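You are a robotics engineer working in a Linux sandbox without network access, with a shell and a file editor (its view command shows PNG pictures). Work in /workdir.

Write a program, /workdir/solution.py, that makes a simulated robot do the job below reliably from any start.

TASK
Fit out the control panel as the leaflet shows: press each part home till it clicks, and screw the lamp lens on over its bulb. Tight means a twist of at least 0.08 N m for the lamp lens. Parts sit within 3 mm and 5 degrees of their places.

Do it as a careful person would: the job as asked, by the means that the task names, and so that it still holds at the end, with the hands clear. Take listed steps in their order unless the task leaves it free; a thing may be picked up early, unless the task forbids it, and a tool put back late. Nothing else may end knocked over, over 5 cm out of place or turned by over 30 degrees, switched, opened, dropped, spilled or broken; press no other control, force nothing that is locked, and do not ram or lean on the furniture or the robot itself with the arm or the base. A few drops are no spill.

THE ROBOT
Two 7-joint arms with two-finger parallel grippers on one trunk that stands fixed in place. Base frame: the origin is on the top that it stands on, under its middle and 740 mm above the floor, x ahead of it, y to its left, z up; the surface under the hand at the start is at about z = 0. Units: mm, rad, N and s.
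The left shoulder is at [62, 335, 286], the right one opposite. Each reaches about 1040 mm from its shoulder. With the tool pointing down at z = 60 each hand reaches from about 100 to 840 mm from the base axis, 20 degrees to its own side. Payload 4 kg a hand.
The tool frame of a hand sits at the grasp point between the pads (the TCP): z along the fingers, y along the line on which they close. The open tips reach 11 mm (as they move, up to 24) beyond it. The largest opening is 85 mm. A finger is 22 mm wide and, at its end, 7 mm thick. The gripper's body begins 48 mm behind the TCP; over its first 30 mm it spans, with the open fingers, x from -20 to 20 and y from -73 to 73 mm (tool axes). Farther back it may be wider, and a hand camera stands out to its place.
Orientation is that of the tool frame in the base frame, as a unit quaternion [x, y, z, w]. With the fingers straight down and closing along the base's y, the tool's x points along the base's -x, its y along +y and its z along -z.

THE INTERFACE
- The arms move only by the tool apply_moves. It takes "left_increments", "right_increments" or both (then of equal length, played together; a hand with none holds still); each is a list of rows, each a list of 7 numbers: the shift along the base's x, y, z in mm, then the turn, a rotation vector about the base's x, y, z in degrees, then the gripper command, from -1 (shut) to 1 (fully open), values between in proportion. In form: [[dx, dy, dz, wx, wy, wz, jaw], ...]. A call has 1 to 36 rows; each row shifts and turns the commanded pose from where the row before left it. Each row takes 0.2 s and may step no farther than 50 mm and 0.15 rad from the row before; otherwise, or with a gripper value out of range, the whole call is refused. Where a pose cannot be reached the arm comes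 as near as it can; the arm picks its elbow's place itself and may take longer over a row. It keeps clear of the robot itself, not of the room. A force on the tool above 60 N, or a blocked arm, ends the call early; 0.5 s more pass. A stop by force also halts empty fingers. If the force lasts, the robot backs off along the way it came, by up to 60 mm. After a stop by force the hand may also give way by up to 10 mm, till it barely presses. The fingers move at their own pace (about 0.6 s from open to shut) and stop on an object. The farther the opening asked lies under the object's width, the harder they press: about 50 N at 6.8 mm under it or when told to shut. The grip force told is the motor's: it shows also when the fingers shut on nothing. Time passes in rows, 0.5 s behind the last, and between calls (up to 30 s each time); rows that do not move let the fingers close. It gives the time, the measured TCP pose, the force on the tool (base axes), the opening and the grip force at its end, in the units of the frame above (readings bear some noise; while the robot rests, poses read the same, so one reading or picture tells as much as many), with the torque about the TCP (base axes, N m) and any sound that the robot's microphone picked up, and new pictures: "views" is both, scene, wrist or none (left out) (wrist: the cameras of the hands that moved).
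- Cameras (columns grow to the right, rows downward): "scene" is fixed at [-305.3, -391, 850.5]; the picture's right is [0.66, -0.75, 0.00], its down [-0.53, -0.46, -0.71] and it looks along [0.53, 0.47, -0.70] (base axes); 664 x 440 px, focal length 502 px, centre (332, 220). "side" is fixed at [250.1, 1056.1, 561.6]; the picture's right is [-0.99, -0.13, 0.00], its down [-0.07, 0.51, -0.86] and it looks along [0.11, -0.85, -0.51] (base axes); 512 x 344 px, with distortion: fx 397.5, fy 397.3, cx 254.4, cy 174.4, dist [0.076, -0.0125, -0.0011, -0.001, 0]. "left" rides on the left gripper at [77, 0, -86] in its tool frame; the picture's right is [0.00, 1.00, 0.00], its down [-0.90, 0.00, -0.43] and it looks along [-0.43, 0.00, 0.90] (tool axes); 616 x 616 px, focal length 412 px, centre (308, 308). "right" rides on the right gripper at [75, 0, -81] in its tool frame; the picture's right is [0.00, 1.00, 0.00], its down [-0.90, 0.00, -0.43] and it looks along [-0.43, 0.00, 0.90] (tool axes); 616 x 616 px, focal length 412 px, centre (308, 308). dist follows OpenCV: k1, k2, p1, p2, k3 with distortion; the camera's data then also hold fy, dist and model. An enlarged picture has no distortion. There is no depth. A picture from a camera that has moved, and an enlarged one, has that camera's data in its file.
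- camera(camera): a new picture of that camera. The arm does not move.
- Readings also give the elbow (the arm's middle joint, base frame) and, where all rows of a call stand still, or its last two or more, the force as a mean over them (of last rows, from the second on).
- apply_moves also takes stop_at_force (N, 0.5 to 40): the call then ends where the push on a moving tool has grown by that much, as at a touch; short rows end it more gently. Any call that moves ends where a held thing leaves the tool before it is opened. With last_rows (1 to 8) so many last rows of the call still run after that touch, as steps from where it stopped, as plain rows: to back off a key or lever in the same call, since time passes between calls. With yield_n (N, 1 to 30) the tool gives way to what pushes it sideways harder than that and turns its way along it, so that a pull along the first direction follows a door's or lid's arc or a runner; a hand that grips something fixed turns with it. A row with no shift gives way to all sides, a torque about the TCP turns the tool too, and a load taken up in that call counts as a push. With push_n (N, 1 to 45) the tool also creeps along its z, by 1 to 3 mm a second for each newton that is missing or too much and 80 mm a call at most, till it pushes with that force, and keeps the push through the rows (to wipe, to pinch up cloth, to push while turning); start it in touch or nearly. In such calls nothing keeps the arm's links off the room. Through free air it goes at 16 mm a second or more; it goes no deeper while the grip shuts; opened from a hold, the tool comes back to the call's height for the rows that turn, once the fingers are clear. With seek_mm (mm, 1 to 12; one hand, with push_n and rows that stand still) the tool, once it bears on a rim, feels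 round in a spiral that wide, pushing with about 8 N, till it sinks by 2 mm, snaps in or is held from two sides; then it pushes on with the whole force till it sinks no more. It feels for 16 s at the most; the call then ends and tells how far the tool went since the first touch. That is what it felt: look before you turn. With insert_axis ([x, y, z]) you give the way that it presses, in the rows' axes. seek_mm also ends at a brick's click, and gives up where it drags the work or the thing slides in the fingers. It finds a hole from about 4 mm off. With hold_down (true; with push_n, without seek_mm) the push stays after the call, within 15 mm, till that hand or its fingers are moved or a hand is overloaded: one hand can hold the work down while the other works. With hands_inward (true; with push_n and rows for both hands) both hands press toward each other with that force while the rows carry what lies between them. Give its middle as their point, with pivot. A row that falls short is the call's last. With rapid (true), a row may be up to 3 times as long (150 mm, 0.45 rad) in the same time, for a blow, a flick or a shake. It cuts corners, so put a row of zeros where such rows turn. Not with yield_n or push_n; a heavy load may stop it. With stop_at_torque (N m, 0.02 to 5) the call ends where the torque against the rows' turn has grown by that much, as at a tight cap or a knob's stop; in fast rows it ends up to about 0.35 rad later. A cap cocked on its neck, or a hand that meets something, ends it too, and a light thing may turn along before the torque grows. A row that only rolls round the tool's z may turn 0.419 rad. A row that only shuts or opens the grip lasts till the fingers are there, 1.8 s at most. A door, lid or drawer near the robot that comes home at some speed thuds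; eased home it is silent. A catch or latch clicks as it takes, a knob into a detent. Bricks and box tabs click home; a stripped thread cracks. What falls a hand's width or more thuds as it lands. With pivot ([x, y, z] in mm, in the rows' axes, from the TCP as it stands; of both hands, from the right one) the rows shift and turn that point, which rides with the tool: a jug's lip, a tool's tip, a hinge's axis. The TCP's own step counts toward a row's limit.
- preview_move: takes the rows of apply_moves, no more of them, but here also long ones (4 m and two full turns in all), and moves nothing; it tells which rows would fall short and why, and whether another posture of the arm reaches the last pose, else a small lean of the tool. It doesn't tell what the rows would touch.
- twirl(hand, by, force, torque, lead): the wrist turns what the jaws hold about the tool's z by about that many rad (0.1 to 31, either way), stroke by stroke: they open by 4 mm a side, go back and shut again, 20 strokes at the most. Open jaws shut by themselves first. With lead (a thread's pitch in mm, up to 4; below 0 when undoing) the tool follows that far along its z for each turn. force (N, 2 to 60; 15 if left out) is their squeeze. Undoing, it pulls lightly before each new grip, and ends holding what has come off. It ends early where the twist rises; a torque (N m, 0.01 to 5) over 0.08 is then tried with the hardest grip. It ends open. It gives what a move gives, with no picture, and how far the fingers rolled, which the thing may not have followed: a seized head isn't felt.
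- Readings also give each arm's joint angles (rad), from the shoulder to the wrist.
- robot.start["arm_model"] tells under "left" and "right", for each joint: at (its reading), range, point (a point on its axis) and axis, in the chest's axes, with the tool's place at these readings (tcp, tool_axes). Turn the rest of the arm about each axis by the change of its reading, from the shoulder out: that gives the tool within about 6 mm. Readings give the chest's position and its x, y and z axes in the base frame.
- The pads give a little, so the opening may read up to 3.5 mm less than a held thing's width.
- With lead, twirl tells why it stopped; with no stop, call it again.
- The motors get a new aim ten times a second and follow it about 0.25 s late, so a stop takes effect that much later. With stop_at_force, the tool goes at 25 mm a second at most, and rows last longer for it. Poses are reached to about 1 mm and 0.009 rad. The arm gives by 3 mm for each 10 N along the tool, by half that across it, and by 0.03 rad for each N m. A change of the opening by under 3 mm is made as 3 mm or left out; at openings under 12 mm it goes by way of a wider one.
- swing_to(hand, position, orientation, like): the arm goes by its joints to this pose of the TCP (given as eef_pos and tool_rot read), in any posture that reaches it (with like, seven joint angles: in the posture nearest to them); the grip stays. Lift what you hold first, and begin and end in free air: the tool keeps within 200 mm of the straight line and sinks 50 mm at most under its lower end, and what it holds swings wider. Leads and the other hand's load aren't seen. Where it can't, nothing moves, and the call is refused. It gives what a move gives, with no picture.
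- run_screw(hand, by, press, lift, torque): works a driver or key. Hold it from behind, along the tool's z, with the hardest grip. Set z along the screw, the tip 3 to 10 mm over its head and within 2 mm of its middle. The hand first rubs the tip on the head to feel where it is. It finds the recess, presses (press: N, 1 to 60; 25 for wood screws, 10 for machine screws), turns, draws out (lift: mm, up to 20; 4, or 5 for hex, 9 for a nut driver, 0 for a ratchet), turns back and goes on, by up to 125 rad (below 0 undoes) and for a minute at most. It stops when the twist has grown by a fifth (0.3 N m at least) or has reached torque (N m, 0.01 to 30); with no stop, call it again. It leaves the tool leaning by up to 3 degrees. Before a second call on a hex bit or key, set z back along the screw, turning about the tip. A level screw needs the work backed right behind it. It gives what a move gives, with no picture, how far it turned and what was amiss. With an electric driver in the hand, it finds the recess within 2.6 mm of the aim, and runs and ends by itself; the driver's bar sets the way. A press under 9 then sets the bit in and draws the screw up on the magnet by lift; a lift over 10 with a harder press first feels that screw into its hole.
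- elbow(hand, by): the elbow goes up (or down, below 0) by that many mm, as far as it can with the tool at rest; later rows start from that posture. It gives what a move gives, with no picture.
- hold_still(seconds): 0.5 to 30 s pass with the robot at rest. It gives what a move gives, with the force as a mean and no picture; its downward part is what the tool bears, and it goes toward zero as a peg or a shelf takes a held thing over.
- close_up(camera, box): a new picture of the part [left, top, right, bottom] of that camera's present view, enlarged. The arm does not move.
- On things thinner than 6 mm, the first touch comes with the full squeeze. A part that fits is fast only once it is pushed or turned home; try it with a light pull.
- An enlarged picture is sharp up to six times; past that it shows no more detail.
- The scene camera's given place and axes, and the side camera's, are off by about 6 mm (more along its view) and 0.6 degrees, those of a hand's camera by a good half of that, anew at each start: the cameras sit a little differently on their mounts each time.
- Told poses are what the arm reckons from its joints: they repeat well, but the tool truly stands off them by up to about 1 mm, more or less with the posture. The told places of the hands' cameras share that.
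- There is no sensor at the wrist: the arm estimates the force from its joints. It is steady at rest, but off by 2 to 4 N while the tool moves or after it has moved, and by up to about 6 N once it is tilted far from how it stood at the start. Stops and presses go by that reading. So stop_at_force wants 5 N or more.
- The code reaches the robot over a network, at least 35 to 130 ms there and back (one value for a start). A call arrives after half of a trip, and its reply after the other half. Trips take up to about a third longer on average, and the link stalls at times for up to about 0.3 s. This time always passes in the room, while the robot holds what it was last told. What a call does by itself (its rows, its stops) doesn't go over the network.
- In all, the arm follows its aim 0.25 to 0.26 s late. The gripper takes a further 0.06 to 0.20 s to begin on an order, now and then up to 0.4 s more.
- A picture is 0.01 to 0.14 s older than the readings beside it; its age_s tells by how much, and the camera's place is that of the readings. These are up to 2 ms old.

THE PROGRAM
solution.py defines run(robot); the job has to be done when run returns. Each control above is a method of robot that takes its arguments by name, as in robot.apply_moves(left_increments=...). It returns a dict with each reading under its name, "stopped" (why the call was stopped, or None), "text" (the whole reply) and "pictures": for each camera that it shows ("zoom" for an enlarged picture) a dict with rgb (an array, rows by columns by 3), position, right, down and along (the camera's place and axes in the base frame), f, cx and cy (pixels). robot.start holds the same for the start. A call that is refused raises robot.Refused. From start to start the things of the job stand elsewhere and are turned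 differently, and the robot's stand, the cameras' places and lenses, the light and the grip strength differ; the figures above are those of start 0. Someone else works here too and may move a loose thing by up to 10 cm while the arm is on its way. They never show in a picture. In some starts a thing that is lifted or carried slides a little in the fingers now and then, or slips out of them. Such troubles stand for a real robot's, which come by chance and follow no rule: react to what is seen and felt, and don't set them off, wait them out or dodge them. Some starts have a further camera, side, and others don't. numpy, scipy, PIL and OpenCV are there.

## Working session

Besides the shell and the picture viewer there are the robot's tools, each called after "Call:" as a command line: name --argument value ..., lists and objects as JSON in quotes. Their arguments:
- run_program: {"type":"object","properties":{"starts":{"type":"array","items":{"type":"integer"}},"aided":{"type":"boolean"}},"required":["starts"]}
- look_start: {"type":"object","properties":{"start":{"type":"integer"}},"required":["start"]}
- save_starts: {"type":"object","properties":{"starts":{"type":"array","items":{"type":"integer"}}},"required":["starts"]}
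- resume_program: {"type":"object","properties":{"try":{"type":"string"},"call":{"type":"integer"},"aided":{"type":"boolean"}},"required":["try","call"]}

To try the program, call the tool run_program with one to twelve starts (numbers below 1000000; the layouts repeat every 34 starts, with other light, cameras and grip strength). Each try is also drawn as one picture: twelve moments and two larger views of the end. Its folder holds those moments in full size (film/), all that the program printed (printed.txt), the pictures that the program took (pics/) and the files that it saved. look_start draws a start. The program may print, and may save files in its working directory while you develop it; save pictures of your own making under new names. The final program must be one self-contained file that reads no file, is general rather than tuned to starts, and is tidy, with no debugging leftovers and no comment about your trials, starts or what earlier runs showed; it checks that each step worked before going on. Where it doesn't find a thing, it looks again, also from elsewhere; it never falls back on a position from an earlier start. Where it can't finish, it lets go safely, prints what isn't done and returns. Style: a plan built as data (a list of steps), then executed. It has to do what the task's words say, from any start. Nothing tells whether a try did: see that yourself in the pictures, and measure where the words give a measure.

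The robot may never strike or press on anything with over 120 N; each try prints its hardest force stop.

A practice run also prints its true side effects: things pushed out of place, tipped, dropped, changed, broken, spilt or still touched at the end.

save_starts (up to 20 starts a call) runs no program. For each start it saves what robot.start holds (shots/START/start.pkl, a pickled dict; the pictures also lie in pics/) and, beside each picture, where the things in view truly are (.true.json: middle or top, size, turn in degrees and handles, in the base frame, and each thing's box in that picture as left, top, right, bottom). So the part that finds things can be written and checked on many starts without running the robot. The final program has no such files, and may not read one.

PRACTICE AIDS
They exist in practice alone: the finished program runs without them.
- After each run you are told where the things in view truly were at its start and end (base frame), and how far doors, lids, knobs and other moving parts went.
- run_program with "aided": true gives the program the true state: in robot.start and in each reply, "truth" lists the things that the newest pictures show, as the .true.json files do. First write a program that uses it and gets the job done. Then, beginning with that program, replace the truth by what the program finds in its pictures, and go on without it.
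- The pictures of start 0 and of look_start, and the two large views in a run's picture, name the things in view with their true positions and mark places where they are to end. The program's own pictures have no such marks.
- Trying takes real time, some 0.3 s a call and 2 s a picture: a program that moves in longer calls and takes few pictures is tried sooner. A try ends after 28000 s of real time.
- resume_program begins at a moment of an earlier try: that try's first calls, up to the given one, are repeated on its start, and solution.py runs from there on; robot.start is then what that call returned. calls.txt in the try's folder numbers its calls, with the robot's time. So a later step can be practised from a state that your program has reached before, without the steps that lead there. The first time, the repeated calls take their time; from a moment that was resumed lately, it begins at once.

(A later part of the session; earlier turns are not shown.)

```bash
cd /workdir && cat src/55_bench.py src/60_rig.py
```

```text
BENCH_LOW, BENCH_HIGH = np.array([-395.0, -648.0]), np.array([410.0, 648.0])
HERE = np.eye(4)
TOP = block((350, 0, -100), (1600, 2800, 200))
# Beside the panel's origin: the wall, and what may stand on the neighbours' benches.
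SURROUNDINGS = np.array([block((620, 0, 500), (400, 2800, 1000))]
                        + [block((100, s * 1000, 65), (1200, 680, 130)) for s in (-1, 1)]
                        + [block((350, s * 1000, 140), (500, 680, 280)) for s in (-1, 1)])
UNSEEN = np.array([block((350, 0, 30), (1000, 2400, 60)), block((700, 0, 140), (520, 1300, 290)),
                   block((900, 0, 500), (360, 2400, 1000))])


class Thing:
    def __init__(self, kind, model, T):
        self.kind, self.model, self.pose = kind, model, T
        self.seat = self.hand = self.grip = None

    @property
    def middle(self):
        return apply(self.pose, self.model.middle)

    @property
    def blocks(self):
        return placed(self.pose, self.model.blocks)


def flat_poses(xs, ys, yaws):
    grid = grid_of(xs, ys, np.radians(yaws)).reshape(-1, 3)
    return poses_of(Rotation.from_rotvec(grid * Z).as_matrix(), grid * [1, 1, 0])


class Bench:
    """What is known of the bench: the panel, the furniture around it and the parts."""

    def __init__(self):
        self.models = {kind: Model(solids, 120 if kind == "bulb" else 240, "button" in kind)
                       for kind, solids in part_solids().items()}
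        self.panel_model = Model(panel_solids(), 1000)
        self.panel, self.furniture, self.parts = None, [], []
        self.mounts = {hand: np.eye(4) for hand in HANDS}
        self.casts = {hand: np.zeros(2) for hand in HANDS}

    def things(self, without=()):
        return [thing for thing in [self.panel] + self.furniture + self.parts if thing and thing not in without]

    def obstacles(self, without=()):
        return np.vstack([thing.blocks for thing in self.things(without) if not thing.hand])

    def room(self):
        """Everything that the arms must keep clear of."""
        if not self.furniture:
            return np.vstack([TOP, UNSEEN])
        return np.vstack([TOP, placed(self.panel.pose, SURROUNDINGS), self.obstacles()])

    def seat(self, kind, number):
        return self.panel.pose @ shift(*SEATS[kind][number])

    def scenery(self, without=()):
        if self.panel:
            top = [box("wood", *(BENCH_LOW + BENCH_HIGH) / 2, -30, (*(BENCH_HIGH - BENCH_LOW), 30))], self.panel.pose
        else:
            top = [box("wood", 330, 0, -30, (700, 1000, 30))], HERE
        return [top] + [(thing.model.solids, thing.pose) for thing in self.things(without)]

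    def prepare(self, views, without=()):
        """Bring views up to date with the calibration and with what is known."""
        for view in views:
            view.cast = self.casts.get(view.hand, view.cast)
            view.mounted(self.mounts.get(view.hand, HERE)).expect(self.scenery(without))
        return views

    def balance(self, views, material):
        """Learn the colour cast of each camera from a material that fills much of its pictures."""
        for hand in {view.hand for view in views}:
            own = [view for view in views if view.hand == hand]
            hues = np.vstack([np.dstack(view.tones()[:2])[view.label == MATERIALS.index(material)] for view in own])
            hues, cast = hues - COLOURS[material][:2], np.zeros(2)
            for tolerance in (0.18, 0.12, 0.1, 0.08):
                alike = hues[np.linalg.norm(hues - cast, axis=1) < tolerance]
                cast = np.median(alike, axis=0) if len(alike) > 2000 else cast
            self.casts[hand] = own[0].cast + cast

    def find_panel(self, views):
        self.balance(self.prepare(views), "wood")
        self.prepare(views)
        model, poses = self.panel_model, flat_poses(np.arange(200, 451, 14), np.arange(-400, 401, 14), (-12, 0, 12))
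        poses, _ = climb(model, best_poses(model, poses, views, 12), views, spread_of((8, 8, 0), (0, 0, 5)), keep=0.7)
        if max(self.panel_in(view, poses[0])[1] for view in views) > 0.5:
            self.panel = Thing("panel", model, poses[0])
        return self.panel

    def panel_in(self, view, T):
        """The panel's pose as one view has it, and the share of its edges that show."""
        if evidence(self.panel_model, T[None], view)[2, 0] < 15000:
            return T, 0
        poses, _ = climb(self.panel_model, [T] * 5, [view], spread_of((6, 6, 10), (0.3, 0.3, 1)), 11, 24, keep=0.8)
        return fit(self.panel_model, poses[0], [view], (3, 2, 1.5, 1), spread_of(10, 1))

    def calibrate(self, views):
        """Find the panel's exact pose together with the true places of the hands' cameras."""
        T, used, found = self.panel.pose, [], []
        for view in self.prepare(views, [self.panel]):
            seen, share = self.panel_in(view, T)
            if share > 0.5:
                used.append(view)
                found.append(find_edges(self.panel_model, seen, view, 1))
        for view in used:
            view.mounted(HERE)
        self.panel.pose, state = adjust(found, used, T, T, spread_of((30, 30, 1.5), (0.1, 0.1, 10)),
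                                        (30, 10, 3, 1, 0.5, 0.3, 0.3), mounts=True)
        self.mounts = {"left": nudge(state[-12:-6]), "right": nudge(state[-6:])}
        self.balance(self.prepare(used), "grey")
        return used

    def find_furniture(self, views):
        """The leaflet behind the panel and the wooden holder on either side of it."""
        self.furniture = []
        self.prepare(views)
        for kind, solids, xs, ys in (("leaflet", leaflet_solids(), (120, 260), (-160, 160)),
                                     ("holder", holder_solids(140), (-160, 120), (230, 450)),
                                     ("holder", holder_solids(124), (-120, 160), (-450, -230))):
            model = Model(solids, 500)
            poses = self.panel.pose @ flat_poses(np.arange(*xs, 12), np.arange(*ys, 12), (-16, -8, 0, 8, 16))
            near = self.best_views(views, model, self.panel.pose @ shift(np.mean(xs), np.mean(ys)), 5)
            poses, _ = climb(model, best_poses(model, poses, near, 24), near, spread_of((9, 9, 0), (0, 0, 4)), 10, keep=0.8)
            T, share = fit(model, poses[0], near, (3, 2, 1.5), spread_of((5, 5, 0.1), (0.05, 0.05, 3)))
            self.furniture.append(Thing(kind, model, T))
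            self.furniture[-1].share = share

    @staticmethod
    def best_views(views, model, T, count):
        """The views that show most of a thing at this pose, with different directions preferred."""
        middle = apply(T, model.middle)
        ways = unit([view.eye - middle for view in views])
        points = apply(T, model.points[::4]) * [1, 1, 0] + Z * np.maximum(apply(T, model.points[::4])[:, 2:], 3)
        shown = np.array([view.lookup(points)[1].mean() for view in views])
        merit = shown ** 3 * [view.f / np.linalg.norm(view.eye - middle) for view in views] * (shown > 0.25)
        chosen = []
        while len(chosen) < count and merit.max() > 0:
            chosen.append(views[merit.argmax()])
            way, merit[merit.argmax()] = ways[merit.argmax()], 0
            merit *= np.clip(np.linalg.norm(ways - way, axis=1) / 0.5, 0.3, 1)
        return chosen

    def blobs(self, kind, views, count):
        """Places where the views agree on the colour of this kind of part."""
        model, step = self.models[kind], 4.0
        grid = grid_of(*(np.arange(a, b, step) for a, b in zip(BENCH_LOW, BENCH_HIGH - 40)), model.size.min() * 0.7 + np.array([0, 13, 26]))
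        grid = apply(self.panel.pose, grid)
        total, seen = np.zeros((2, *grid.shape[:-1]), np.float32)
        for view in views:
            gain = FAVOUR[MATERIALS.index(model.solids[0].material), 2:4].max(0).take(view.tone) - view.usual
            width = max(3, round(0.6 * np.median(model.size) * view.scale))
            pixel, shown = view.lookup(grid)
            total += shown * np.maximum(cv2.blur(np.maximum(gain, -0.6), (width, width)), -0.5)[pixel]
            seen += shown
        mean = total / (seen + 0.7)
        level, mean, places = mean.argmax(2), mean.max(2), []
        while len(places) < count and mean.max() > 0.15:
            i, j = np.unravel_index(mean.argmax(), mean.shape)
            places.append(grid[i, j, level[i, j]])
            mean[np.linalg.norm(grid[:, :, 0, :2] - places[-1][:2], axis=2) < max(14, 0.75 * model.radius)] = 0
        return places

    @staticmethod
    def trust(model, T, share, views):
        """How well the views bear out a pose; parts that are truly there come to about 1."""
        colours, edges, area = sum(evidence(model, T[None], view) for view in views)[:, 0]
        return 0.5 * colours / (area + 100) + 0.8 * share

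    def missing(self, kind):
        return len(SEATS[kind]) - sum(part.kind == kind for part in self.parts)

    def comb(self, kind, views, count):
        """Places in the panel and on the holders where the outline of this kind of part shows best."""
        model, seeds = self.models[kind], []
        for thing in [self.panel] + [thing for thing in self.furniture if thing.kind == "holder"]:
            step = 1.5 + model.radius / 10
            spots = grid_of(*(np.arange(a - 8, b + 8, step) for a, b in zip(thing.model.low[:2], thing.model.high[:2])), [0]).reshape(-1, 3)
            for solid in thing.model.solids:
                spots[(np.abs(spots - solid.block[:3])[:, :2] < (solid.high - solid.low)[:2] / 2 + 2).all(1) & (spots[:, 2] < solid.high[2]), 2] = solid.high[2]
            spots = apply(thing.pose, spots + Z * model.size.min() / 2)
            for tile in np.array_split(spots, 1 + len(spots) // 1500):
                near = self.best_views(views, model, pose(None, tile.mean(0)), 3)
                turns = np.array([turn(Z, yaw) @ turn(Y, 90) for yaw in range(0, 360, 30)])
                if near:
                    poses = best_poses(model, centred(model, np.tile(turns, (len(tile), 1, 1)), tile.repeat(len(turns), 0)), near, 25)
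                    poses, scores = climb(model, poses, near, spread_of(2.5, 12), 6, 16)
                    seeds += [(score / len(near), apply(T, model.middle)) for score, T in zip(scores, poses)]
        places = []
        for _, place in sorted(seeds, key=lambda seed: -seed[0]):
            if len(places) < count and all(np.linalg.norm(place - other) > model.radius for other in places):
                places.append(place)
        return places

    def plausible(self, part):
        """Whether a part rests on something without being inside it."""
        others = self.things([part])
        hard = np.vstack([thing.blocks for thing in others if thing.kind not in ("leaflet", "holder")])
        lowest = apply(part.pose, part.model.corners)[:, 2].min()
        touch = clearance(part.blocks, np.vstack([thing.blocks for thing in others]), 10)[0]
        return clearance(part.blocks[:1], hard, 1)[0] > -4 and min(lowest, touch) < 5

    def find_parts(self, views):
        """Add the parts that the views show and that are not known yet; the plainest colours come last."""
        self.prepare(views)
        self.log = []
        plain = ("timer", "fuse", "black button", "bulb")
        for kinds, search, least in ((("relay", "red button", "lens", "link plug", "green button"), self.blobs, 0.65),
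                                     (plain[:2], self.blobs, 0.7), (plain[2:], self.blobs, 0.85), (plain, self.comb, 0.6)):
            found = []
            for kind in filter(self.missing, kinds):
                model = self.models[kind]
                for place in search(kind, views, self.missing(kind) + 3):
                    near = self.best_views(views, model, pose(None, place - model.middle), 4)
                    if near:
                        T, share = locate(model, place, near)
                        found.append((self.trust(model, T, share, near), Thing(kind, model, T)))
            self.log += found
            for trust, part in sorted(found, key=lambda entry: -entry[0]):
                if trust > least and self.missing(part.kind) and self.plausible(part):
                    part.trust = trust
                    self.parts.append(part)
                    for view in views:
                        view.draw(part.model.solids, part.pose)
            for view in views:
                view.explain()
HANDS = ("left", "right")
OTHER = {"left": "right", "right": "left"}
SIDE = {"left": 1, "right": -1}
DOWN = np.diag([-1.0, 1.0, -1.0])
ARM_MARGIN = 18.0
TRAVEL_MARGIN = 22.0
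LOW_AIR = block((350, 0, 0), (1600, 2800, 90))


class Trouble(Exception):
    """A step did not go as planned."""


def between(start, end, step=40.0, twist=0.13):
    """Evenly spaced poses along a straight move, without its start."""
    way = end[:3, 3] - start[:3, 3]
    spin = Rotation.from_matrix(end[:3, :3] @ start[:3, :3].T).as_rotvec()
    count = max(1, math.ceil(max(np.linalg.norm(way) / step, np.linalg.norm(spin) / twist)))
    return [pose(Rotation.from_rotvec(spin * k / count).as_matrix() @ start[:3, :3], start[:3, 3] + way * k / count)
            for k in range(1, count + 1)]


class Rig:
    """The robot's readings, and moves that keep clear of the room and of the other arm."""

    def __init__(self, robot, room):
        self.robot, self.room, self.reading = robot, room, robot.start
        chest = pose(np.array(robot.start["chest axes"]).T, robot.start["chest position"])
        self.arms = {hand: Arm(robot.start["arm_model"][hand], chest) for hand in HANDS}
        self.columns = np.array([rod(arm.shoulder * [1, 1, 0], arm.shoulder * [1, 1, 0.7], 48) for arm in self.arms.values()]
                                + [block(arm.shoulder - 15 * Z, (116, 124, 150), 56) for arm in self.arms.values()])
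        self.jaw = {hand: OPEN for hand in HANDS}
        self.load = {hand: np.empty((0, 16)) for hand in HANDS}
        self.rng = np.random.default_rng(0)

    def call(self, control, **arguments):
        try:
            self.reading = getattr(self.robot, control)(**arguments)
        except self.robot.Refused as refusal:
            raise Trouble(f"{control} was refused: {refusal}") from None
        return self.reading

    def tool(self, hand):
        return pose(Rotation.from_quat(self.reading[hand + "_tool_rot"]).as_matrix(), self.reading[hand + "_eef_pos"])

    def joints(self, hand):
        return np.array(self.reading[hand + "_joint angles"])

    def width(self, hand):
        return float(self.reading[hand + "_grip_width"])

    def force(self, hand):
        return np.array(self.reading[hand + "_force"])

    def links(self, hand, q):
        """Upper arm, forearm and wrist as blocks, and the tool poses, for a batch of postures."""
        points, _, tool = self.arms[hand].forward(q)
        shoulder, elbow, wrist, flange = (points[:, k] for k in (1, 3, 5, 6))
        upper = shoulder + 0.35 * (elbow - shoulder)
        return np.stack([rod(upper, elbow, 58), rod(elbow, wrist, 50), rod(wrist, flange + 30 * unit(wrist - flange), 47)], 1), tool

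    def hand_blocks(self, hand):
        return np.vstack([gripper_blocks(np.clip(self.width(hand), 0, OPEN)), self.load[hand]])

    def body(self, hand, q):
        links, tool = self.links(hand, q)
        return np.concatenate([links, placed(tool, self.hand_blocks(hand))], 1)

    def own_blocks(self):
        """The whole robot as it stands, without what it holds."""
        return np.vstack([TRUNK, self.columns] + [self.links(hand, self.joints(hand))[0][0] for hand in HANDS]
                         + [placed(self.tool(hand), gripper_blocks(np.clip(self.width(hand), 0, OPEN))) for hand in HANDS])

    def fixed(self, hand=None):
        """What stands in a hand's way; without a hand, everything but the arms."""
        blocks = [self.room(), TRUNK, self.columns]
        if hand:
            blocks.append(self.body(OTHER[hand], self.joints(OTHER[hand]))[0])
        return np.vstack(blocks)

    def link_room(self, hand, q, fixed):
        links, tool = self.links(hand, q)
        folded = pair_gaps(links[:, 0], rod(tool[:, :3, 3], tool[:, :3, 3] - 130 * tool[:, :3, 2], 65))
        return np.minimum(clearance(links, fixed, ARM_MARGIN + 1), folded)

    def follow(self, hand, q, chain, fixed, slack=0.09):
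        """The postures in which straight moves through the chain can be made from its first pose."""
        arm, first, poses = self.arms[hand], q, [chain[0]]
        for end in chain[1:]:
            poses += between(poses[-1], end, 25.0, 0.2)
        for k, target in enumerate(poses):
            if not len(q):
                break
            q, good = arm.settle(q, target, 2 if k else 0)
            good &= (arm.slack(q) > slack) & (self.link_room(hand, q, fixed) > ARM_MARGIN)
            q, first = q[good], first[good]
        return first

    def effort(self, hand, q, start=None):
        """The cost of swinging to these postures, with tight joints and a low elbow charged."""
        arm = self.arms[hand]
        change = np.abs(q - (self.joints(hand) if start is None else start))
        elbow = arm.forward(q)[0][:, 3]
        return (change.max(1) + 0.15 * change.sum(1) + 5 * np.maximum(0.35 - arm.slack(q), 0)
                + 0.15 * (np.abs(q[:, 2]) + np.abs(q[:, 4]))
                + np.maximum(480 - elbow[:, 2], 0) / 100 + np.maximum(-40 - elbow[:, 0], 0) / 100)

    def posture_for(self, hand, chain, fixed, start=None):
        """The cheapest posture for a chain of straight moves with its cost, or None."""
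        q = self.follow(hand, self.arms[hand].postures(chain[0], 0.12), chain, fixed)
        if not len(q):
            return None
        cost = self.effort(hand, q, start)
        return cost.min(), q[cost.argmin()]

    def path_clear(self, hand, path, fixed):
        """Whether a path keeps its margin; near ends that lie closer than that, a little less."""
        body = self.body(hand, path)
        room = np.minimum(clearance(body, np.vstack([fixed, LOW_AIR]), TRAVEL_MARGIN + 1), self.link_room(hand, path, fixed[:0]) + 5)
        run = np.r_[0, np.cumsum(np.linalg.norm(np.diff(body[..., :3], axis=0), axis=2).max(1))]
        need = np.minimum(room[0] - 1.5 + 0.08 * run, room[-1] - 1.5 + 0.08 * (run[-1] - run))
        return bool((room >= np.minimum(need, TRAVEL_MARGIN)).all()) and room[-1] > 0

    @staticmethod
    def swing_path(start, end):
        return np.linspace(start, end, 2 + int(np.abs(end - start).max() / 0.04))

    def route(self, hand, goal, fixed):
        """Postures that lead to the goal by clear swings, or None."""
        arm, start = self.arms[hand], self.joints(hand)
        if self.path_clear(hand, self.swing_path(start, goal), fixed):
            return [goal]
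        share = np.r_[np.zeros(4), np.ones(4), self.rng.uniform(0, 1, 150)][:, None]
        stops = start + share * (goal - start)
        stops[8:] += self.rng.normal(0, 0.45, (150, 7))
        lifted = arm.forward(stops)[2]
        lifted[:8, :3, 3] += np.tile([[0, 0, 70], [0, 0, 150], [70, 0, 100], [-70, 0, 100]], (2, 1))
        lifted[8:, 2, 3] = np.maximum(lifted[8:, 2, 3], 250)
        stops, good = arm.settle(stops, lifted, 6)
        stops = stops[good & (arm.slack(stops) > 0.12)]
        if len(stops):
            stops = stops[clearance(self.body(hand, stops), fixed, 40) > TRAVEL_MARGIN + 5][:70]
        nodes = np.vstack([start, goal, stops])
        cost = np.abs(nodes[:, None] - nodes).max(2) + 0.3
        cost[0, 1] = cost[1, 0] = np.inf
        checked = set()
        for _ in range(250):
            length, before = dijkstra(cost, indices=0, return_predecessors=True)
            if not np.isfinite(length[1]):
                break
            chain = [1]
            while chain[0]:
                chain.insert(0, before[chain[0]])
            for a, b in zip(chain, chain[1:]):
                if (a, b) not in checked and not self.path_clear(hand, self.swing_path(nodes[a], nodes[b]), fixed):
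                    cost[a, b] = cost[b, a] = np.inf
                    break
                checked.add((a, b))
            else:
                return list(nodes[chain[1:]])
        return None

    def swing(self, hand, goal):
        """Swing by the joints, in pieces that stay near a straight line."""
        start = self.joints(hand)
        tool = self.arms[hand].forward(self.swing_path(start, goal))[2]
        places = tool[:, :3, 3]
        stray = np.linalg.norm(places - np.linspace(places[0], places[-1], len(places)), axis=1).max()
        if stray > 150 or places[:, 2].min() < min(places[0, 2], places[-1, 2]) - 30:
            self.swing(hand, (start + goal) / 2)
            return self.swing(hand, goal)
        try:
            stopped = self.call("swing_to", hand=hand, position=places[-1].tolist(), like=goal.tolist(),
                                orientation=Rotation.from_matrix(tool[-1, :3, :3]).as_quat().tolist())["stopped"]
        except Trouble:
            if np.abs(goal - start).max() > 0.5:
                self.swing(hand, (start + goal) / 2)
                return self.swing(hand, goal)
            stopped = self.glide(hand, tool[-1])
        if stopped:
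            raise Trouble(f"the {hand} arm was stopped: {stopped}")
        return None

    def straight_posture(self, hand, chain, fixed):
        """The posture in which a straight move to the chain's first pose would end, if all goes well."""
        arm, path = self.arms[hand], [self.joints(hand)]
        for target in between(self.tool(hand), chain[0], 20.0, 0.1):
            q, good = arm.settle(path[-1], target, 2)
            if not good[0] or arm.slack(q[0]) < min(0.12, arm.slack(path[0])) or np.abs(q[0] - path[-1]).max() > 0.22:
                return None
            path.append(q[0])
        end = path[-1][None]
        if len(self.follow(hand, end, chain, fixed)) and self.path_clear(hand, np.array(path), fixed):
            return end
        return None

    def visit(self, hand, chain, make_way=True):
        """Go to the chain's first pose in a posture that allows straight moves through the rest."""
        for attempt in range(3):
            fixed = self.fixed(hand)
            best = self.posture_for(hand, chain, fixed)
            if best and clearance(placed(chain[0], self.hand_blocks(hand)), self.body(OTHER[hand], self.joints(OTHER[hand]))[0], 9) > 8:
                end = self.straight_posture(hand, chain, fixed)
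                if end is not None and self.effort(hand, end, end[0])[0] < self.effort(hand, best[1][None], best[1])[0] + 0.6:
                    self.glide(hand, chain[0])
                else:
                    for stop in self.route(hand, best[1], fixed) or []:
                        self.swing(hand, stop)
                miss = step_of(inverse(chain[0]) @ self.tool(hand))
                if np.linalg.norm(miss[:3]) < 5 and np.linalg.norm(miss[3:]) < 0.04:
                    return
            if make_way and attempt < 2:
                self.park(OTHER[hand], self.fixed(), chain, attempt)
        raise Trouble(f"the {hand} hand finds no way to {np.round(chain[0][:3, 3])}")

    def park(self, hand, fixed, chain=(), attempt=0):
        """Put a hand aside, away from the other one and from where that one has to go."""
        busy = [self.body(OTHER[hand], self.joints(OTHER[hand]))[0]]
        need = self.posture_for(OTHER[hand], chain, fixed) if len(chain) else None
        if need:
            busy += [self.body(OTHER[hand], need[1])[0], placed(np.array(chain), self.hand_blocks(OTHER[hand])).reshape(-1, 16)]
        places = ((330, 560, 340), (130, 720, 380), (420, 380, 420), (-120, 640, 420))
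        options = []
        for rank, (x, y, z) in enumerate(places):
            for yaw in range(0, 360, 90):
                target = pose(turn(Z, yaw) @ DOWN, (x, SIDE[hand] * y, z))
                best = self.posture_for(hand, [target], fixed)
                if best:
                    room = clearance(self.body(hand, best[1]), np.vstack(busy), 150)[0]
                    options.append((best[0] + rank * (0.5 - attempt) - room / 25, target))
        for _, target in sorted(options, key=lambda option: option[0])[:3]:
            try:
                return self.visit(hand, [target], make_way=False)
            except Trouble:
                continue
        return None

    def rows(self, hand, poses):
        rows, last = [], self.tool(hand)
        for target in poses:
            spin = Rotation.from_matrix(target[:3, :3] @ last[:3, :3].T).as_rotvec(degrees=True)
            jaw = np.clip(self.jaw[hand] / 42.6 - 1, -1, 1) if self.jaw[hand] < OPEN else 1.0
            rows.append([*map(float, target[:3, 3] - last[:3, 3]), *map(float, spin), float(jaw)])
            last = target
        return rows

    def glide(self, hand, target, step=40.0, **options):
        """A straight move; gives the reason if it was stopped."""
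        poses = between(self.tool(hand), target, step)
        for k in range(0, len(poses), 36):
            reading = self.call("apply_moves", **{hand + "_increments": self.rows(hand, poses[k:k + 36])}, **options)
            if reading["stopped"]:
                return reading["stopped"]
        return None

    def set_jaw(self, hand, opening, rows=1):
        self.jaw[hand] = float(np.clip(opening, 0, OPEN))
        self.call("apply_moves", **{hand + "_increments": self.rows(hand, [self.tool(hand)] * rows)})
        return self.width(hand)
```

```bash
cd /workdir && cat src/65_choices.py src/70_eyes.py src/80_work.py
```

```text
# How far above its seat a part is when it first can touch the panel's fittings.
LEAD_IN = {"link plug": 8.8, "fuse": 10.5, "timer": 10.0, "relay": 8.2, "bulb": 9.0, "lens": 27.0,
           "green button": 8.3, "black button": 8.3, "red button": 8.3}
STAND_OFF = 45.0


def slant_of(tools):
    return np.degrees(np.arccos(np.clip(-tools[..., 2, 2], -1, 1)))


def pick_chain(tool):
    """The straight way in to a grip, from where the hand looks at the part."""
    return [backed(tool, max(70, (92 - tool[2, 3]) / -tool[2, 2])), tool]


def seat_chain(kind, tool):
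    return [raised(tool, LEAD_IN[kind] + 60), tool]


def over_bench(grips, T):
    """Which grips on a part at the pose T keep the gripper off the bench's top."""
    good, up = np.zeros(len(grips), bool), (T @ grips["pose"])[:, 2]
    for width in np.unique(grips["width"]):
        own, blocks = grips["width"] == width, closing_blocks(width, 5)
        low = up[own, 3:] + up[own, :3] @ blocks[:, :3].T - blocks[:, 15]
        for k in range(3):
            low -= np.abs(up[own, :3] @ blocks[:, 3 * k + 3:3 * k + 6].T) * blocks[:, 12 + k]
        good[own] = (low[:, :2].min(1) > 1.5) & (low[:, 2:].min(1) > 6)
    return good


def best_of_each(grips, scores):
    """The best grip of each attitude and width with its score, the best first."""
    order = np.argsort(-scores)[:np.isfinite(scores).sum()]
    keys = np.column_stack([grips["pose"][order, :3, 1:3].reshape(-1, 6).round(2) + 0.0, grips["width"][order]])
    return [(scores[k], grips[k]) for k in order[np.sort(np.unique(keys, axis=0, return_index=True)[1])]]


class Choices:
    """Chooses grips, hands and places for bringing one part to one seat, or just out of the way."""

    def __init__(self, rig, bench, part, seat=None):
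        self.rig, self.bench, self.part, self.seat = rig, bench, part, seat
        self.grips = grips_of(part.kind, part.model)
        self.obstacles = np.vstack([bench.obstacles([part]), TRUNK, rig.columns])
        self.fixed, self.costs = rig.fixed(), {}

    def cost(self, hand, chain):
        """The effort of going to a chain of straight moves; infinite where the arm can't follow it."""
        key = hand, *(chain[-1][:3] * [10, 10, 10, 0.05]).round().ravel()
        if key not in self.costs:
            self.costs[key] = (self.rig.posture_for(hand, chain, self.fixed) or [np.inf])[0]
        return self.costs[key]

    def seating(self, hand, grip):
        """The best pose of the part in its seat for this hand and grip, or None."""
        options = []
        for T in self.seat @ np.array(spins(self.part.kind)):
            cost = self.cost(hand, seat_chain(self.part.kind, T @ grip["pose"]))
            if np.isfinite(cost) and (room := grip_room(grip[None], T, self.obstacles, 4.5, 10)[0]) > 0.5:
                options.append((cost - room / 3, T))
        return min(options, key=lambda option: option[0])[1] if options else None

    def takeover(self, taker, held, like=None):
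        """The score and the grip by which a hand best takes the part from the other, to fit it; or None."""
        grips = self.grips[self.grips["fits"]]
        giver = np.vstack([placed(backed(held["pose"], d), closing_blocks(held["width"], 4.5)) for d in (0, 15, 40)])
        room = grip_room(grips, HERE, giver, 4.5)
        scores = grips["merit"] + np.minimum(room, 4.5) / 10 - slant_of(grips["pose"]) / 50
        if like is not None:
            scores += 0.5 * (turn_between(grips["pose"], like) < 22)
        for score, grip in best_of_each(grips, np.where(room > 1.5, scores, -np.inf))[:14]:
            way = placed(np.array([backed(grip["pose"], d) for d in (12, 28, STAND_OFF)]), closing_blocks(grip["width"], 4.5))
            if clearance(way, giver, 3).min() > 1.5 and self.seating(taker, grip) is not None:
                return score, grip
        return None

    def candidates(self, usable, bonus, looking):
        """Grips by which the part can be taken where it lies, with their scores."""
        tools = self.part.pose @ self.grips["pose"]
        scores = self.grips["merit"] + bonus - 0.4 * (slant_of(tools) / 45) ** 2
        if looking:
            scores += 0.15 * (turn_between(tools, self.rig.tool(looking)) < 22)
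        usable = np.flatnonzero(usable & (slant_of(tools) < 62))
        usable = usable[over_bench(self.grips[usable], self.part.pose)]
        room = grip_room(self.grips[usable], self.part.pose, self.obstacles)
        scores = np.where(room > 0.8, scores[usable] + 0.25 * np.sqrt(np.clip(room, 0, 4)), -np.inf)
        return best_of_each(self.grips[usable], scores)

    def pick(self, looking=None):
        """The best hand and grip for picking the part up, and what follows: fit, pass or shift."""
        bare, wide, options = self.grips["bare"], self.grips["width"] > 34, []
        ways = [("shift", True, -0.6)]
        if self.seat is not None:
            pin_side = self.grips["pose"][:, 2, 0] < 0.3
            spared = np.where(wide, 0.7 + np.clip(bare, -5, 20) / 70, np.minimum(bare, 20) / 20)
            ways = [("fit", self.grips["fits"], 1.0), ("pass", ((bare > 9) | wide) & pin_side, spared - 0.6)] + ways
        for way, usable, bonus in ways:
            for score, grip in self.candidates(usable, bonus, looking)[:40]:
                if score < max([option[0] for option in options], default=-np.inf):
                    break
                chain = pick_chain(self.part.pose @ grip["pose"])
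                path = placed(np.array(between(*chain, 15.0)[:-1]), closing_blocks(grip["width"], LEAST_SPARE))
                if clearance(path, self.obstacles, 2).min() < 0.8:
                    continue
                for hand in HANDS:
                    cost = self.cost(hand, chain)
                    cost += max(np.linalg.norm(self.part.middle - self.rig.arms[hand].shoulder) - 550, 0) / 50
                    if not np.isfinite(cost) or way == "fit" and self.seating(hand, grip) is None:
                        continue
                    if taking := (self.takeover(OTHER[hand], grip) if way == "pass" else [1.3]):
                        loss = 0.02 * cost + 0.05 * (hand != looking) + 0.6 * max(1.3 - taking[0], 0)
                        options.append((score - loss, hand, grip, way))
        return max(options, key=lambda option: option[0])[1:] if options else None

    def meeting(self, giver, taking):
        """The pose of the giving hand at which the other one can come in to its grip, or None."""
        taker, relative = OTHER[giver], inverse(self.part.grip["pose"]) @ taking["pose"]
        vee = frame(-Z - relative[:3, 2] - 0.01 * X, Z - relative[:3, 2])
        facing = frame(Z, -SIDE[giver] * Y)
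        angles = grid_of(range(-60, 61, 20), (-30, -15, 0, 15, 30), (-60, -30, 0, 30, 60)).reshape(-1, 3)
        turns = Rotation.from_euler("ZXY", angles, degrees=True).as_matrix() @ facing @ vee.T
        places = grid_of((260, 330, 400), range(-300, 301, 75), (115, 150, 200, 260)).reshape(-1, 3)
        beside = np.abs(apply(inverse(self.bench.panel.pose), places)[:, 1]) > 200
        merit = (-places[:, 2] / 50 + beside - np.linalg.norm(places - self.rig.tool(giver)[:3, 3], axis=1) / 400)[:, None]
        merit = (merit - np.abs(angles) @ [0.01, 0.02, 0.02]).ravel()
        tools = poses_of(np.tile(turns, (len(places), 1, 1)), places.repeat(len(turns), 0))
        for hand, own in ((giver, tools), (taker, tools @ backed(relative, STAND_OFF / 2))):
            span = np.linalg.norm(own[:, :3, 3] - 290 * own[:, :3, 2] - self.rig.arms[hand].shoulder, axis=1)
            merit -= np.maximum(np.abs(span - 480) - 170, 0) / 15
        pair = np.vstack([self.rig.hand_blocks(giver), placed(relative, gripper_blocks(OPEN))])
        order = np.argsort(-merit)[:600]
        order, options = order[clearance(placed(tools[order], pair), np.vstack([self.fixed, LOW_AIR]), 30) > 25], []
        for k in order[:150]:
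            chains = {giver: [tools[k], backed(tools[k], 70)], taker: [backed(tools[k] @ relative, STAND_OFF + 15), tools[k] @ relative]}
            postures = {hand: self.rig.posture_for(hand, chains[hand], self.fixed) for hand in HANDS}
            if all(postures.values()):
                left, right = (self.rig.links(hand, postures[hand][1])[0] for hand in HANDS)
                if clearance(left, right[0], 40)[0] > 35:
                    options.append((merit[k] - 0.3 * sum(cost for cost, _ in postures.values()), tools[k]))
            if len(options) == 12:
                break
        return max(options, key=lambda option: option[0])[1] if options else None

    def resting(self):
        """A free place on the bench where the part in the hand can be laid, as the tool's pose; or None."""
        part, grip = self.part, self.part.grip
        steady = [R for R in CUBE_TURNS if abs(R[2, 2]) < 0.5 or part.model.low[2] > -1]
        steady.sort(key=lambda R: (R @ grip["pose"][:3, 2])[2] - 0.9 * (R[2, 2] > 0.5) + 0.5 * (R[2, 2] < -0.5))
        spots = apply(self.bench.panel.pose, grid_of(range(-220, 240, 20), range(-500, 501, 20), [40]).reshape(-1, 3))
        free = clearance(np.array([block(spot, (2, 2, 80)) for spot in spots])[:, None], self.obstacles, 75)
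        merit = free / 25 - np.linalg.norm(spots - part.middle, axis=1) / 400
        for arm in self.rig.arms.values():
            merit += 1.5 * (np.abs(np.linalg.norm((spots - arm.shoulder)[:, :2], axis=1) - 480) < 185)
        spots = spots[np.argsort(-merit)][free[np.argsort(-merit)] > part.model.radius + 8][:25]
        for R in steady[::4]:
            if part.kind not in SYMMETRY and abs(R[2, 2]) < 0.5:
                R = frame(X, Y) @ frame(Z, grip["pose"][:3, 1] * np.sign(grip["pose"][0, 2] + 1e-6)).T
            for spot in spots:
                options = []
                for yaw in range(0, 360, 45):
                    T = centred(part.model, (turn(Z, yaw) @ R)[None], spot)[0]
                    T[2, 3] = -(part.model.corners @ R[2]).min()
                    if slant_of(T @ grip["pose"]) < 62 and over_bench(grip[None], raised(T, 4))[0] \
                            and grip_room(grip[None], T, self.obstacles, 8, 12)[0] > 10:
                        options.append((self.cost(part.hand, pick_chain(T @ grip["pose"])), T @ grip["pose"]))
                if options and np.isfinite(min(cost for cost, _ in options)):
                    return min(options, key=lambda option: option[0])[1]
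        return None
CLEAR_SIGHT = unit([-0.2, 0, 1])
FIRST_LOOKS = ((310, 110, (90, 135)), (330, 300, (180, 135)), (200, 0, (180, 90)))


class Eyes:
    """Takes pictures with the hands' cameras and keeps the knowledge of the bench up to date."""

    def __init__(self, rig, bench):
        self.rig, self.bench, self.cameras = rig, bench, {}
        for hand in HANDS:
            view = View(rig.reading["pictures"][hand], hand, 1e3)
            self.cameras[hand] = Camera(inverse(rig.tool(hand)) @ view.told, view.f, view.centre, view.rgb)

    def look(self, hand, spot=None, radius=0.0):
        """A view of everything, or an enlarged one of what lies around a spot."""
        rig, camera = self.rig, self.cameras[hand]
        rig.call("hold_still", seconds=0.5)
        box, distance = np.r_[0, 0, camera.size], 480.0
        if spot is not None:
            pixel, distance = camera.project(apply(camera.pose @ inverse(rig.tool(hand) @ camera.pose @ self.bench.mounts[hand]), spot))
            half = int(np.clip(radius * camera.f / distance, 52, camera.size.min() / 2))
            pixel = np.clip(pixel.round(), half, camera.size - half)
            box = np.r_[pixel - half, pixel + half]
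        view = View(rig.robot.close_up(camera=hand, box=[int(side) for side in box])["pictures"]["zoom"], hand, distance)
        view.robot = screens(rig.own_blocks())
        return view

    def face(self, spot, distance, hands, yaws, tilt=0.0):
        """Bring one of these hands' cameras to where it sees the spot above the fingers; gives the hand or None."""
        options, fixed = [], self.rig.fixed()
        for hand, yaw in itertools.product(hands, yaws):
            R = turn(Z, yaw) @ DOWN @ turn(Y, -tilt)
            tool = pose(R, spot - R @ (self.cameras[hand].eye + distance * CLEAR_SIGHT))
            best = self.rig.posture_for(hand, [tool], fixed)
            if best and clearance(placed(tool, self.rig.hand_blocks(hand)), fixed, 30)[0] > 25:
                options.append((best[0] + max(-SIDE[hand] * tool[1, 3], 0) / 100, hand, tool))
        for _, hand, tool in sorted(options, key=lambda option: option[0])[:2]:
            try:
                self.rig.visit(hand, [tool])
                return hand
            except Trouble:
                continue
        return None

    def find_panel(self):
        views = []
        for x, y, yaws in FIRST_LOOKS:
            for hand in HANDS:
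                if self.face(np.array([x, SIDE[hand] * y, 0.0]), 480, [hand], [SIDE[hand] * yaw for yaw in yaws]):
                    views.append(self.look(hand))
            if views and self.bench.find_panel(views):
                return views
        raise Trouble("the panel is nowhere to be seen")

    def sweep(self, places, distance, yaws, tilt=0.0):
        """Views of these places on the bench."""
        views = []
        for place in places:
            if hand := self.face(place, distance, HANDS, yaws, tilt):
                views.append(self.look(hand))
        return views

    def survey(self):
        bench = self.bench
        views = self.find_panel()
        for hand in HANDS:
            s = SIDE[hand]
            for x, y, yaw in ((0, 0, s * 90), (-20, s * 70, 180), (0, -s * 20, -s * 90)):
                if self.face(apply(bench.panel.pose, (x, y, 20)), 300, [hand], (yaw, yaw - 25, yaw + 25)):
                    views.append(self.look(hand))
        bench.calibrate(views)
        for s in (1, -1):
            places = apply(bench.panel.pose, [(150, s * 110, 0), (-190, s * 150, 0), (-190, s * 440, 0), (110, s * 420, 0)])
            views += self.sweep(places, 480, (180, 150, 210))
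            views += self.sweep([apply(bench.panel.pose, (-20, s * 400, 0))], 480, (-s * 90, s * 90))
        bench.find_furniture(views)
        bench.find_parts(views)
        return views
class Work:
    """Picks parts up, passes them from hand to hand and fits them."""

    def __init__(self, robot):
        self.bench = Bench()
        self.rig = Rig(robot, self.bench.room)
        self.eyes = Eyes(self.rig, self.bench)

    def hold(self, part, hand, grip):
        """Note that a hand holds the part at its present pose."""
        part.hand, part.grip = hand, grip.copy()
        part.grip["pose"] = inverse(part.pose) @ self.rig.tool(hand)
        self.rig.load[hand] = placed(inverse(part.grip["pose"]), part.model.blocks)

    def carried(self, part):
        """Bring the pose of a part in a hand up to date, and check that it is still there."""
        if abs(self.rig.width(part.hand) - part.grip["width"]) > 6:
            raise Trouble(f"the {part.kind} has left the {part.hand} hand")
        part.pose = self.rig.tool(part.hand) @ inverse(part.grip["pose"])

    def let_go(self, hand, opening, way):
        self.rig.set_jaw(hand, opening)
        self.rig.load[hand] = self.rig.load[hand][:0]
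        self.rig.glide(hand, way)

    def inspect(self, part, views):
        """Measure a part in close views; gives how well they bear it out."""
        self.bench.prepare(views, [part])
        if part.hand:
            T, share = track(part.model, part.pose, views, self.rig.tool(part.hand)[:3, :3], spread_of((2, 1, 2), (2, 4, 2)))
            if part.kind == "timer":
                T, share = sharpen(part.model, [T @ turned for turned in lookalikes(part.model)], views, (1.5, 0.7))
        else:
            T, share = locate(part.model, part.middle, views, [part.pose])
        part.pose = tidied(part.kind, T, part.pose if part.hand else None)
        return self.bench.trust(part.model, T, share, views)

    def pick_up(self, part, seat):
        """Look at a part from close by and take it; gives what is to follow."""
        rig, views, hand = self.rig, [], None
        for _ in range(4):
            choices = Choices(rig, self.bench, part, seat)
            choice = choices.pick(hand)
            if not choice:
                raise Trouble(f"the fingers find no room at the {part.kind}")
            looked, (hand, grip, way) = hand, choice
            chain = pick_chain(part.pose @ grip["pose"])
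            spare = widest_spare(grip, part.pose, choices.obstacles)
            near = hand == looked and turn_between(chain[0], rig.tool(hand)) < 25
            rig.visit(hand, chain)
            if near:
                break
            views.append(self.eyes.look(hand, part.middle, part.model.radius + 30))
            if self.inspect(part, views) < 0.6:
                raise Trouble(f"the {part.kind} isn't where it was")
        rig.set_jaw(hand, grip["width"] + 2 * spare)
        rig.glide(hand, backed(chain[1], 25))
        stopped = rig.glide(hand, chain[1], 5, stop_at_force=10)
        rig.set_jaw(hand, 0)
        self.hold(part, hand, grip)
        self.carried(part)
        rig.glide(hand, chain[0])
        self.carried(part)
        return way

    def pass_over(self, part, seat):
        """The other hand takes the part by its top."""
        rig, giver, taker = self.rig, part.hand, OTHER[part.hand]
        like = None
        for _ in range(3):
            choices = Choices(rig, self.bench, part, seat)
            taking = choices.takeover(taker, part.grip, like)
            if not taking:
                raise Trouble(f"the {taker} hand finds no hold on the {part.kind}")
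            grip = taking[1]
            if like is not None and turn_between(grip["pose"], like) < 25:
                break
            meeting = choices.meeting(giver, grip)
            if meeting is None:
                raise Trouble("the hands find no place to meet")
            rig.visit(giver, [meeting, backed(meeting, 70)])
            self.carried(part)
            rig.visit(taker, [backed(part.pose @ grip["pose"], STAND_OFF + 15), part.pose @ grip["pose"]], make_way=False)
            rig.set_jaw(taker, OPEN)
            views = [self.eyes.look(hand, part.middle, part.model.radius + 15) for hand in (giver, taker)]
            for view in views:
                view.open_light = False
            self.carried(part)
            if self.inspect(part, views) < 0.5:
                raise Trouble(f"the {part.kind} can't be made out in the hand")
            self.hold(part, giver, part.grip)
            like = inverse(part.pose) @ rig.tool(taker)
        tool, width = part.pose @ grip["pose"], part.grip["width"]
        rig.jaw[taker] = grip["width"] + 9
        rig.glide(taker, backed(tool, 30))
        stopped = rig.glide(taker, tool, 5, stop_at_force=10)
        rig.set_jaw(taker, 0)
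        self.hold(part, taker, grip)
        self.carried(part)
        self.let_go(giver, width + 9, backed(rig.tool(giver), 70))
        self.carried(part)

    def put_down(self, part):
        rig, hand = self.rig, part.hand
        tool = Choices(rig, self.bench, part).resting()
        if tool is None:
            raise Trouble(f"there is no room to lay the {part.kind} down")
        chain = pick_chain(tool)
        rig.visit(hand, chain)
        rig.glide(hand, raised(tool, 12))
        rig.glide(hand, raised(tool, -1), 3, stop_at_force=6)
        self.carried(part)
        part.hand = None
        self.let_go(hand, part.grip["width"] + 14, chain[0])

    def aim(self, part, seat):
        """Measure the part in the hand and its seat in one view; gives the tool's pose with the part home."""
        rig, bench, hand = self.rig, self.bench, part.hand
        self.carried(part)
        view = self.eyes.look(hand, (part.middle + seat[:3, 3]) / 2, 62)
        view.open_light = False
        bench.prepare([view], [part])
        T, share = track(part.model, part.pose, [view], rig.tool(hand)[:3, :3], spread_of((1.5, 0.7, 1.5), (1, 1.5, 1)))
        part.pose = tidied(part.kind, T, part.pose)
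        self.hold(part, hand, part.grip)
        bench.prepare([view])
        panel, seen = fit(bench.panel_model, bench.panel.pose, [view], (2.5, 1.5, 1, 0.6), spread_of(1.0, 0.2), seat)
        home = tidied(part.kind, panel @ inverse(bench.panel.pose) @ seat, part.pose)
        return home @ part.grip["pose"]

    def insert(self, part, seat):
        rig, hand, lead = self.rig, part.hand, LEAD_IN[part.kind]
        home = Choices(rig, self.bench, part, seat).seating(hand, part.grip)
        if home is None:
            raise Trouble(f"the {hand} hand can't bring the {part.kind} to its seat")
        tool = home @ part.grip["pose"]
        rig.visit(hand, seat_chain(part.kind, tool))
        rig.glide(hand, raised(tool, lead + 12))
        tool = self.aim(part, home)
        rig.glide(hand, raised(tool, lead + 2))
        rig.glide(hand, raised(tool, -3), 2, stop_at_force=8 if part.kind == "lens" else 14)
        if part.kind == "lens":
            rig.call("twirl", hand=hand, by=20, force=15, torque=0.13, lead=2)
        else:
            if rig.tool(hand)[2, 3] - tool[2, 3] > lead - 1.5:
                rig.glide(hand, rig.tool(hand), push_n=40, seek_mm=4, insert_axis=[0, 0, -1])
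            rig.glide(hand, rig.tool(hand), push_n=45, insert_axis=[0, 0, -1])
            self.carried(part)
        part.hand = None
        self.let_go(hand, part.grip["width"] + 10, raised(tool, lead + 60))
        part.pose = home
```

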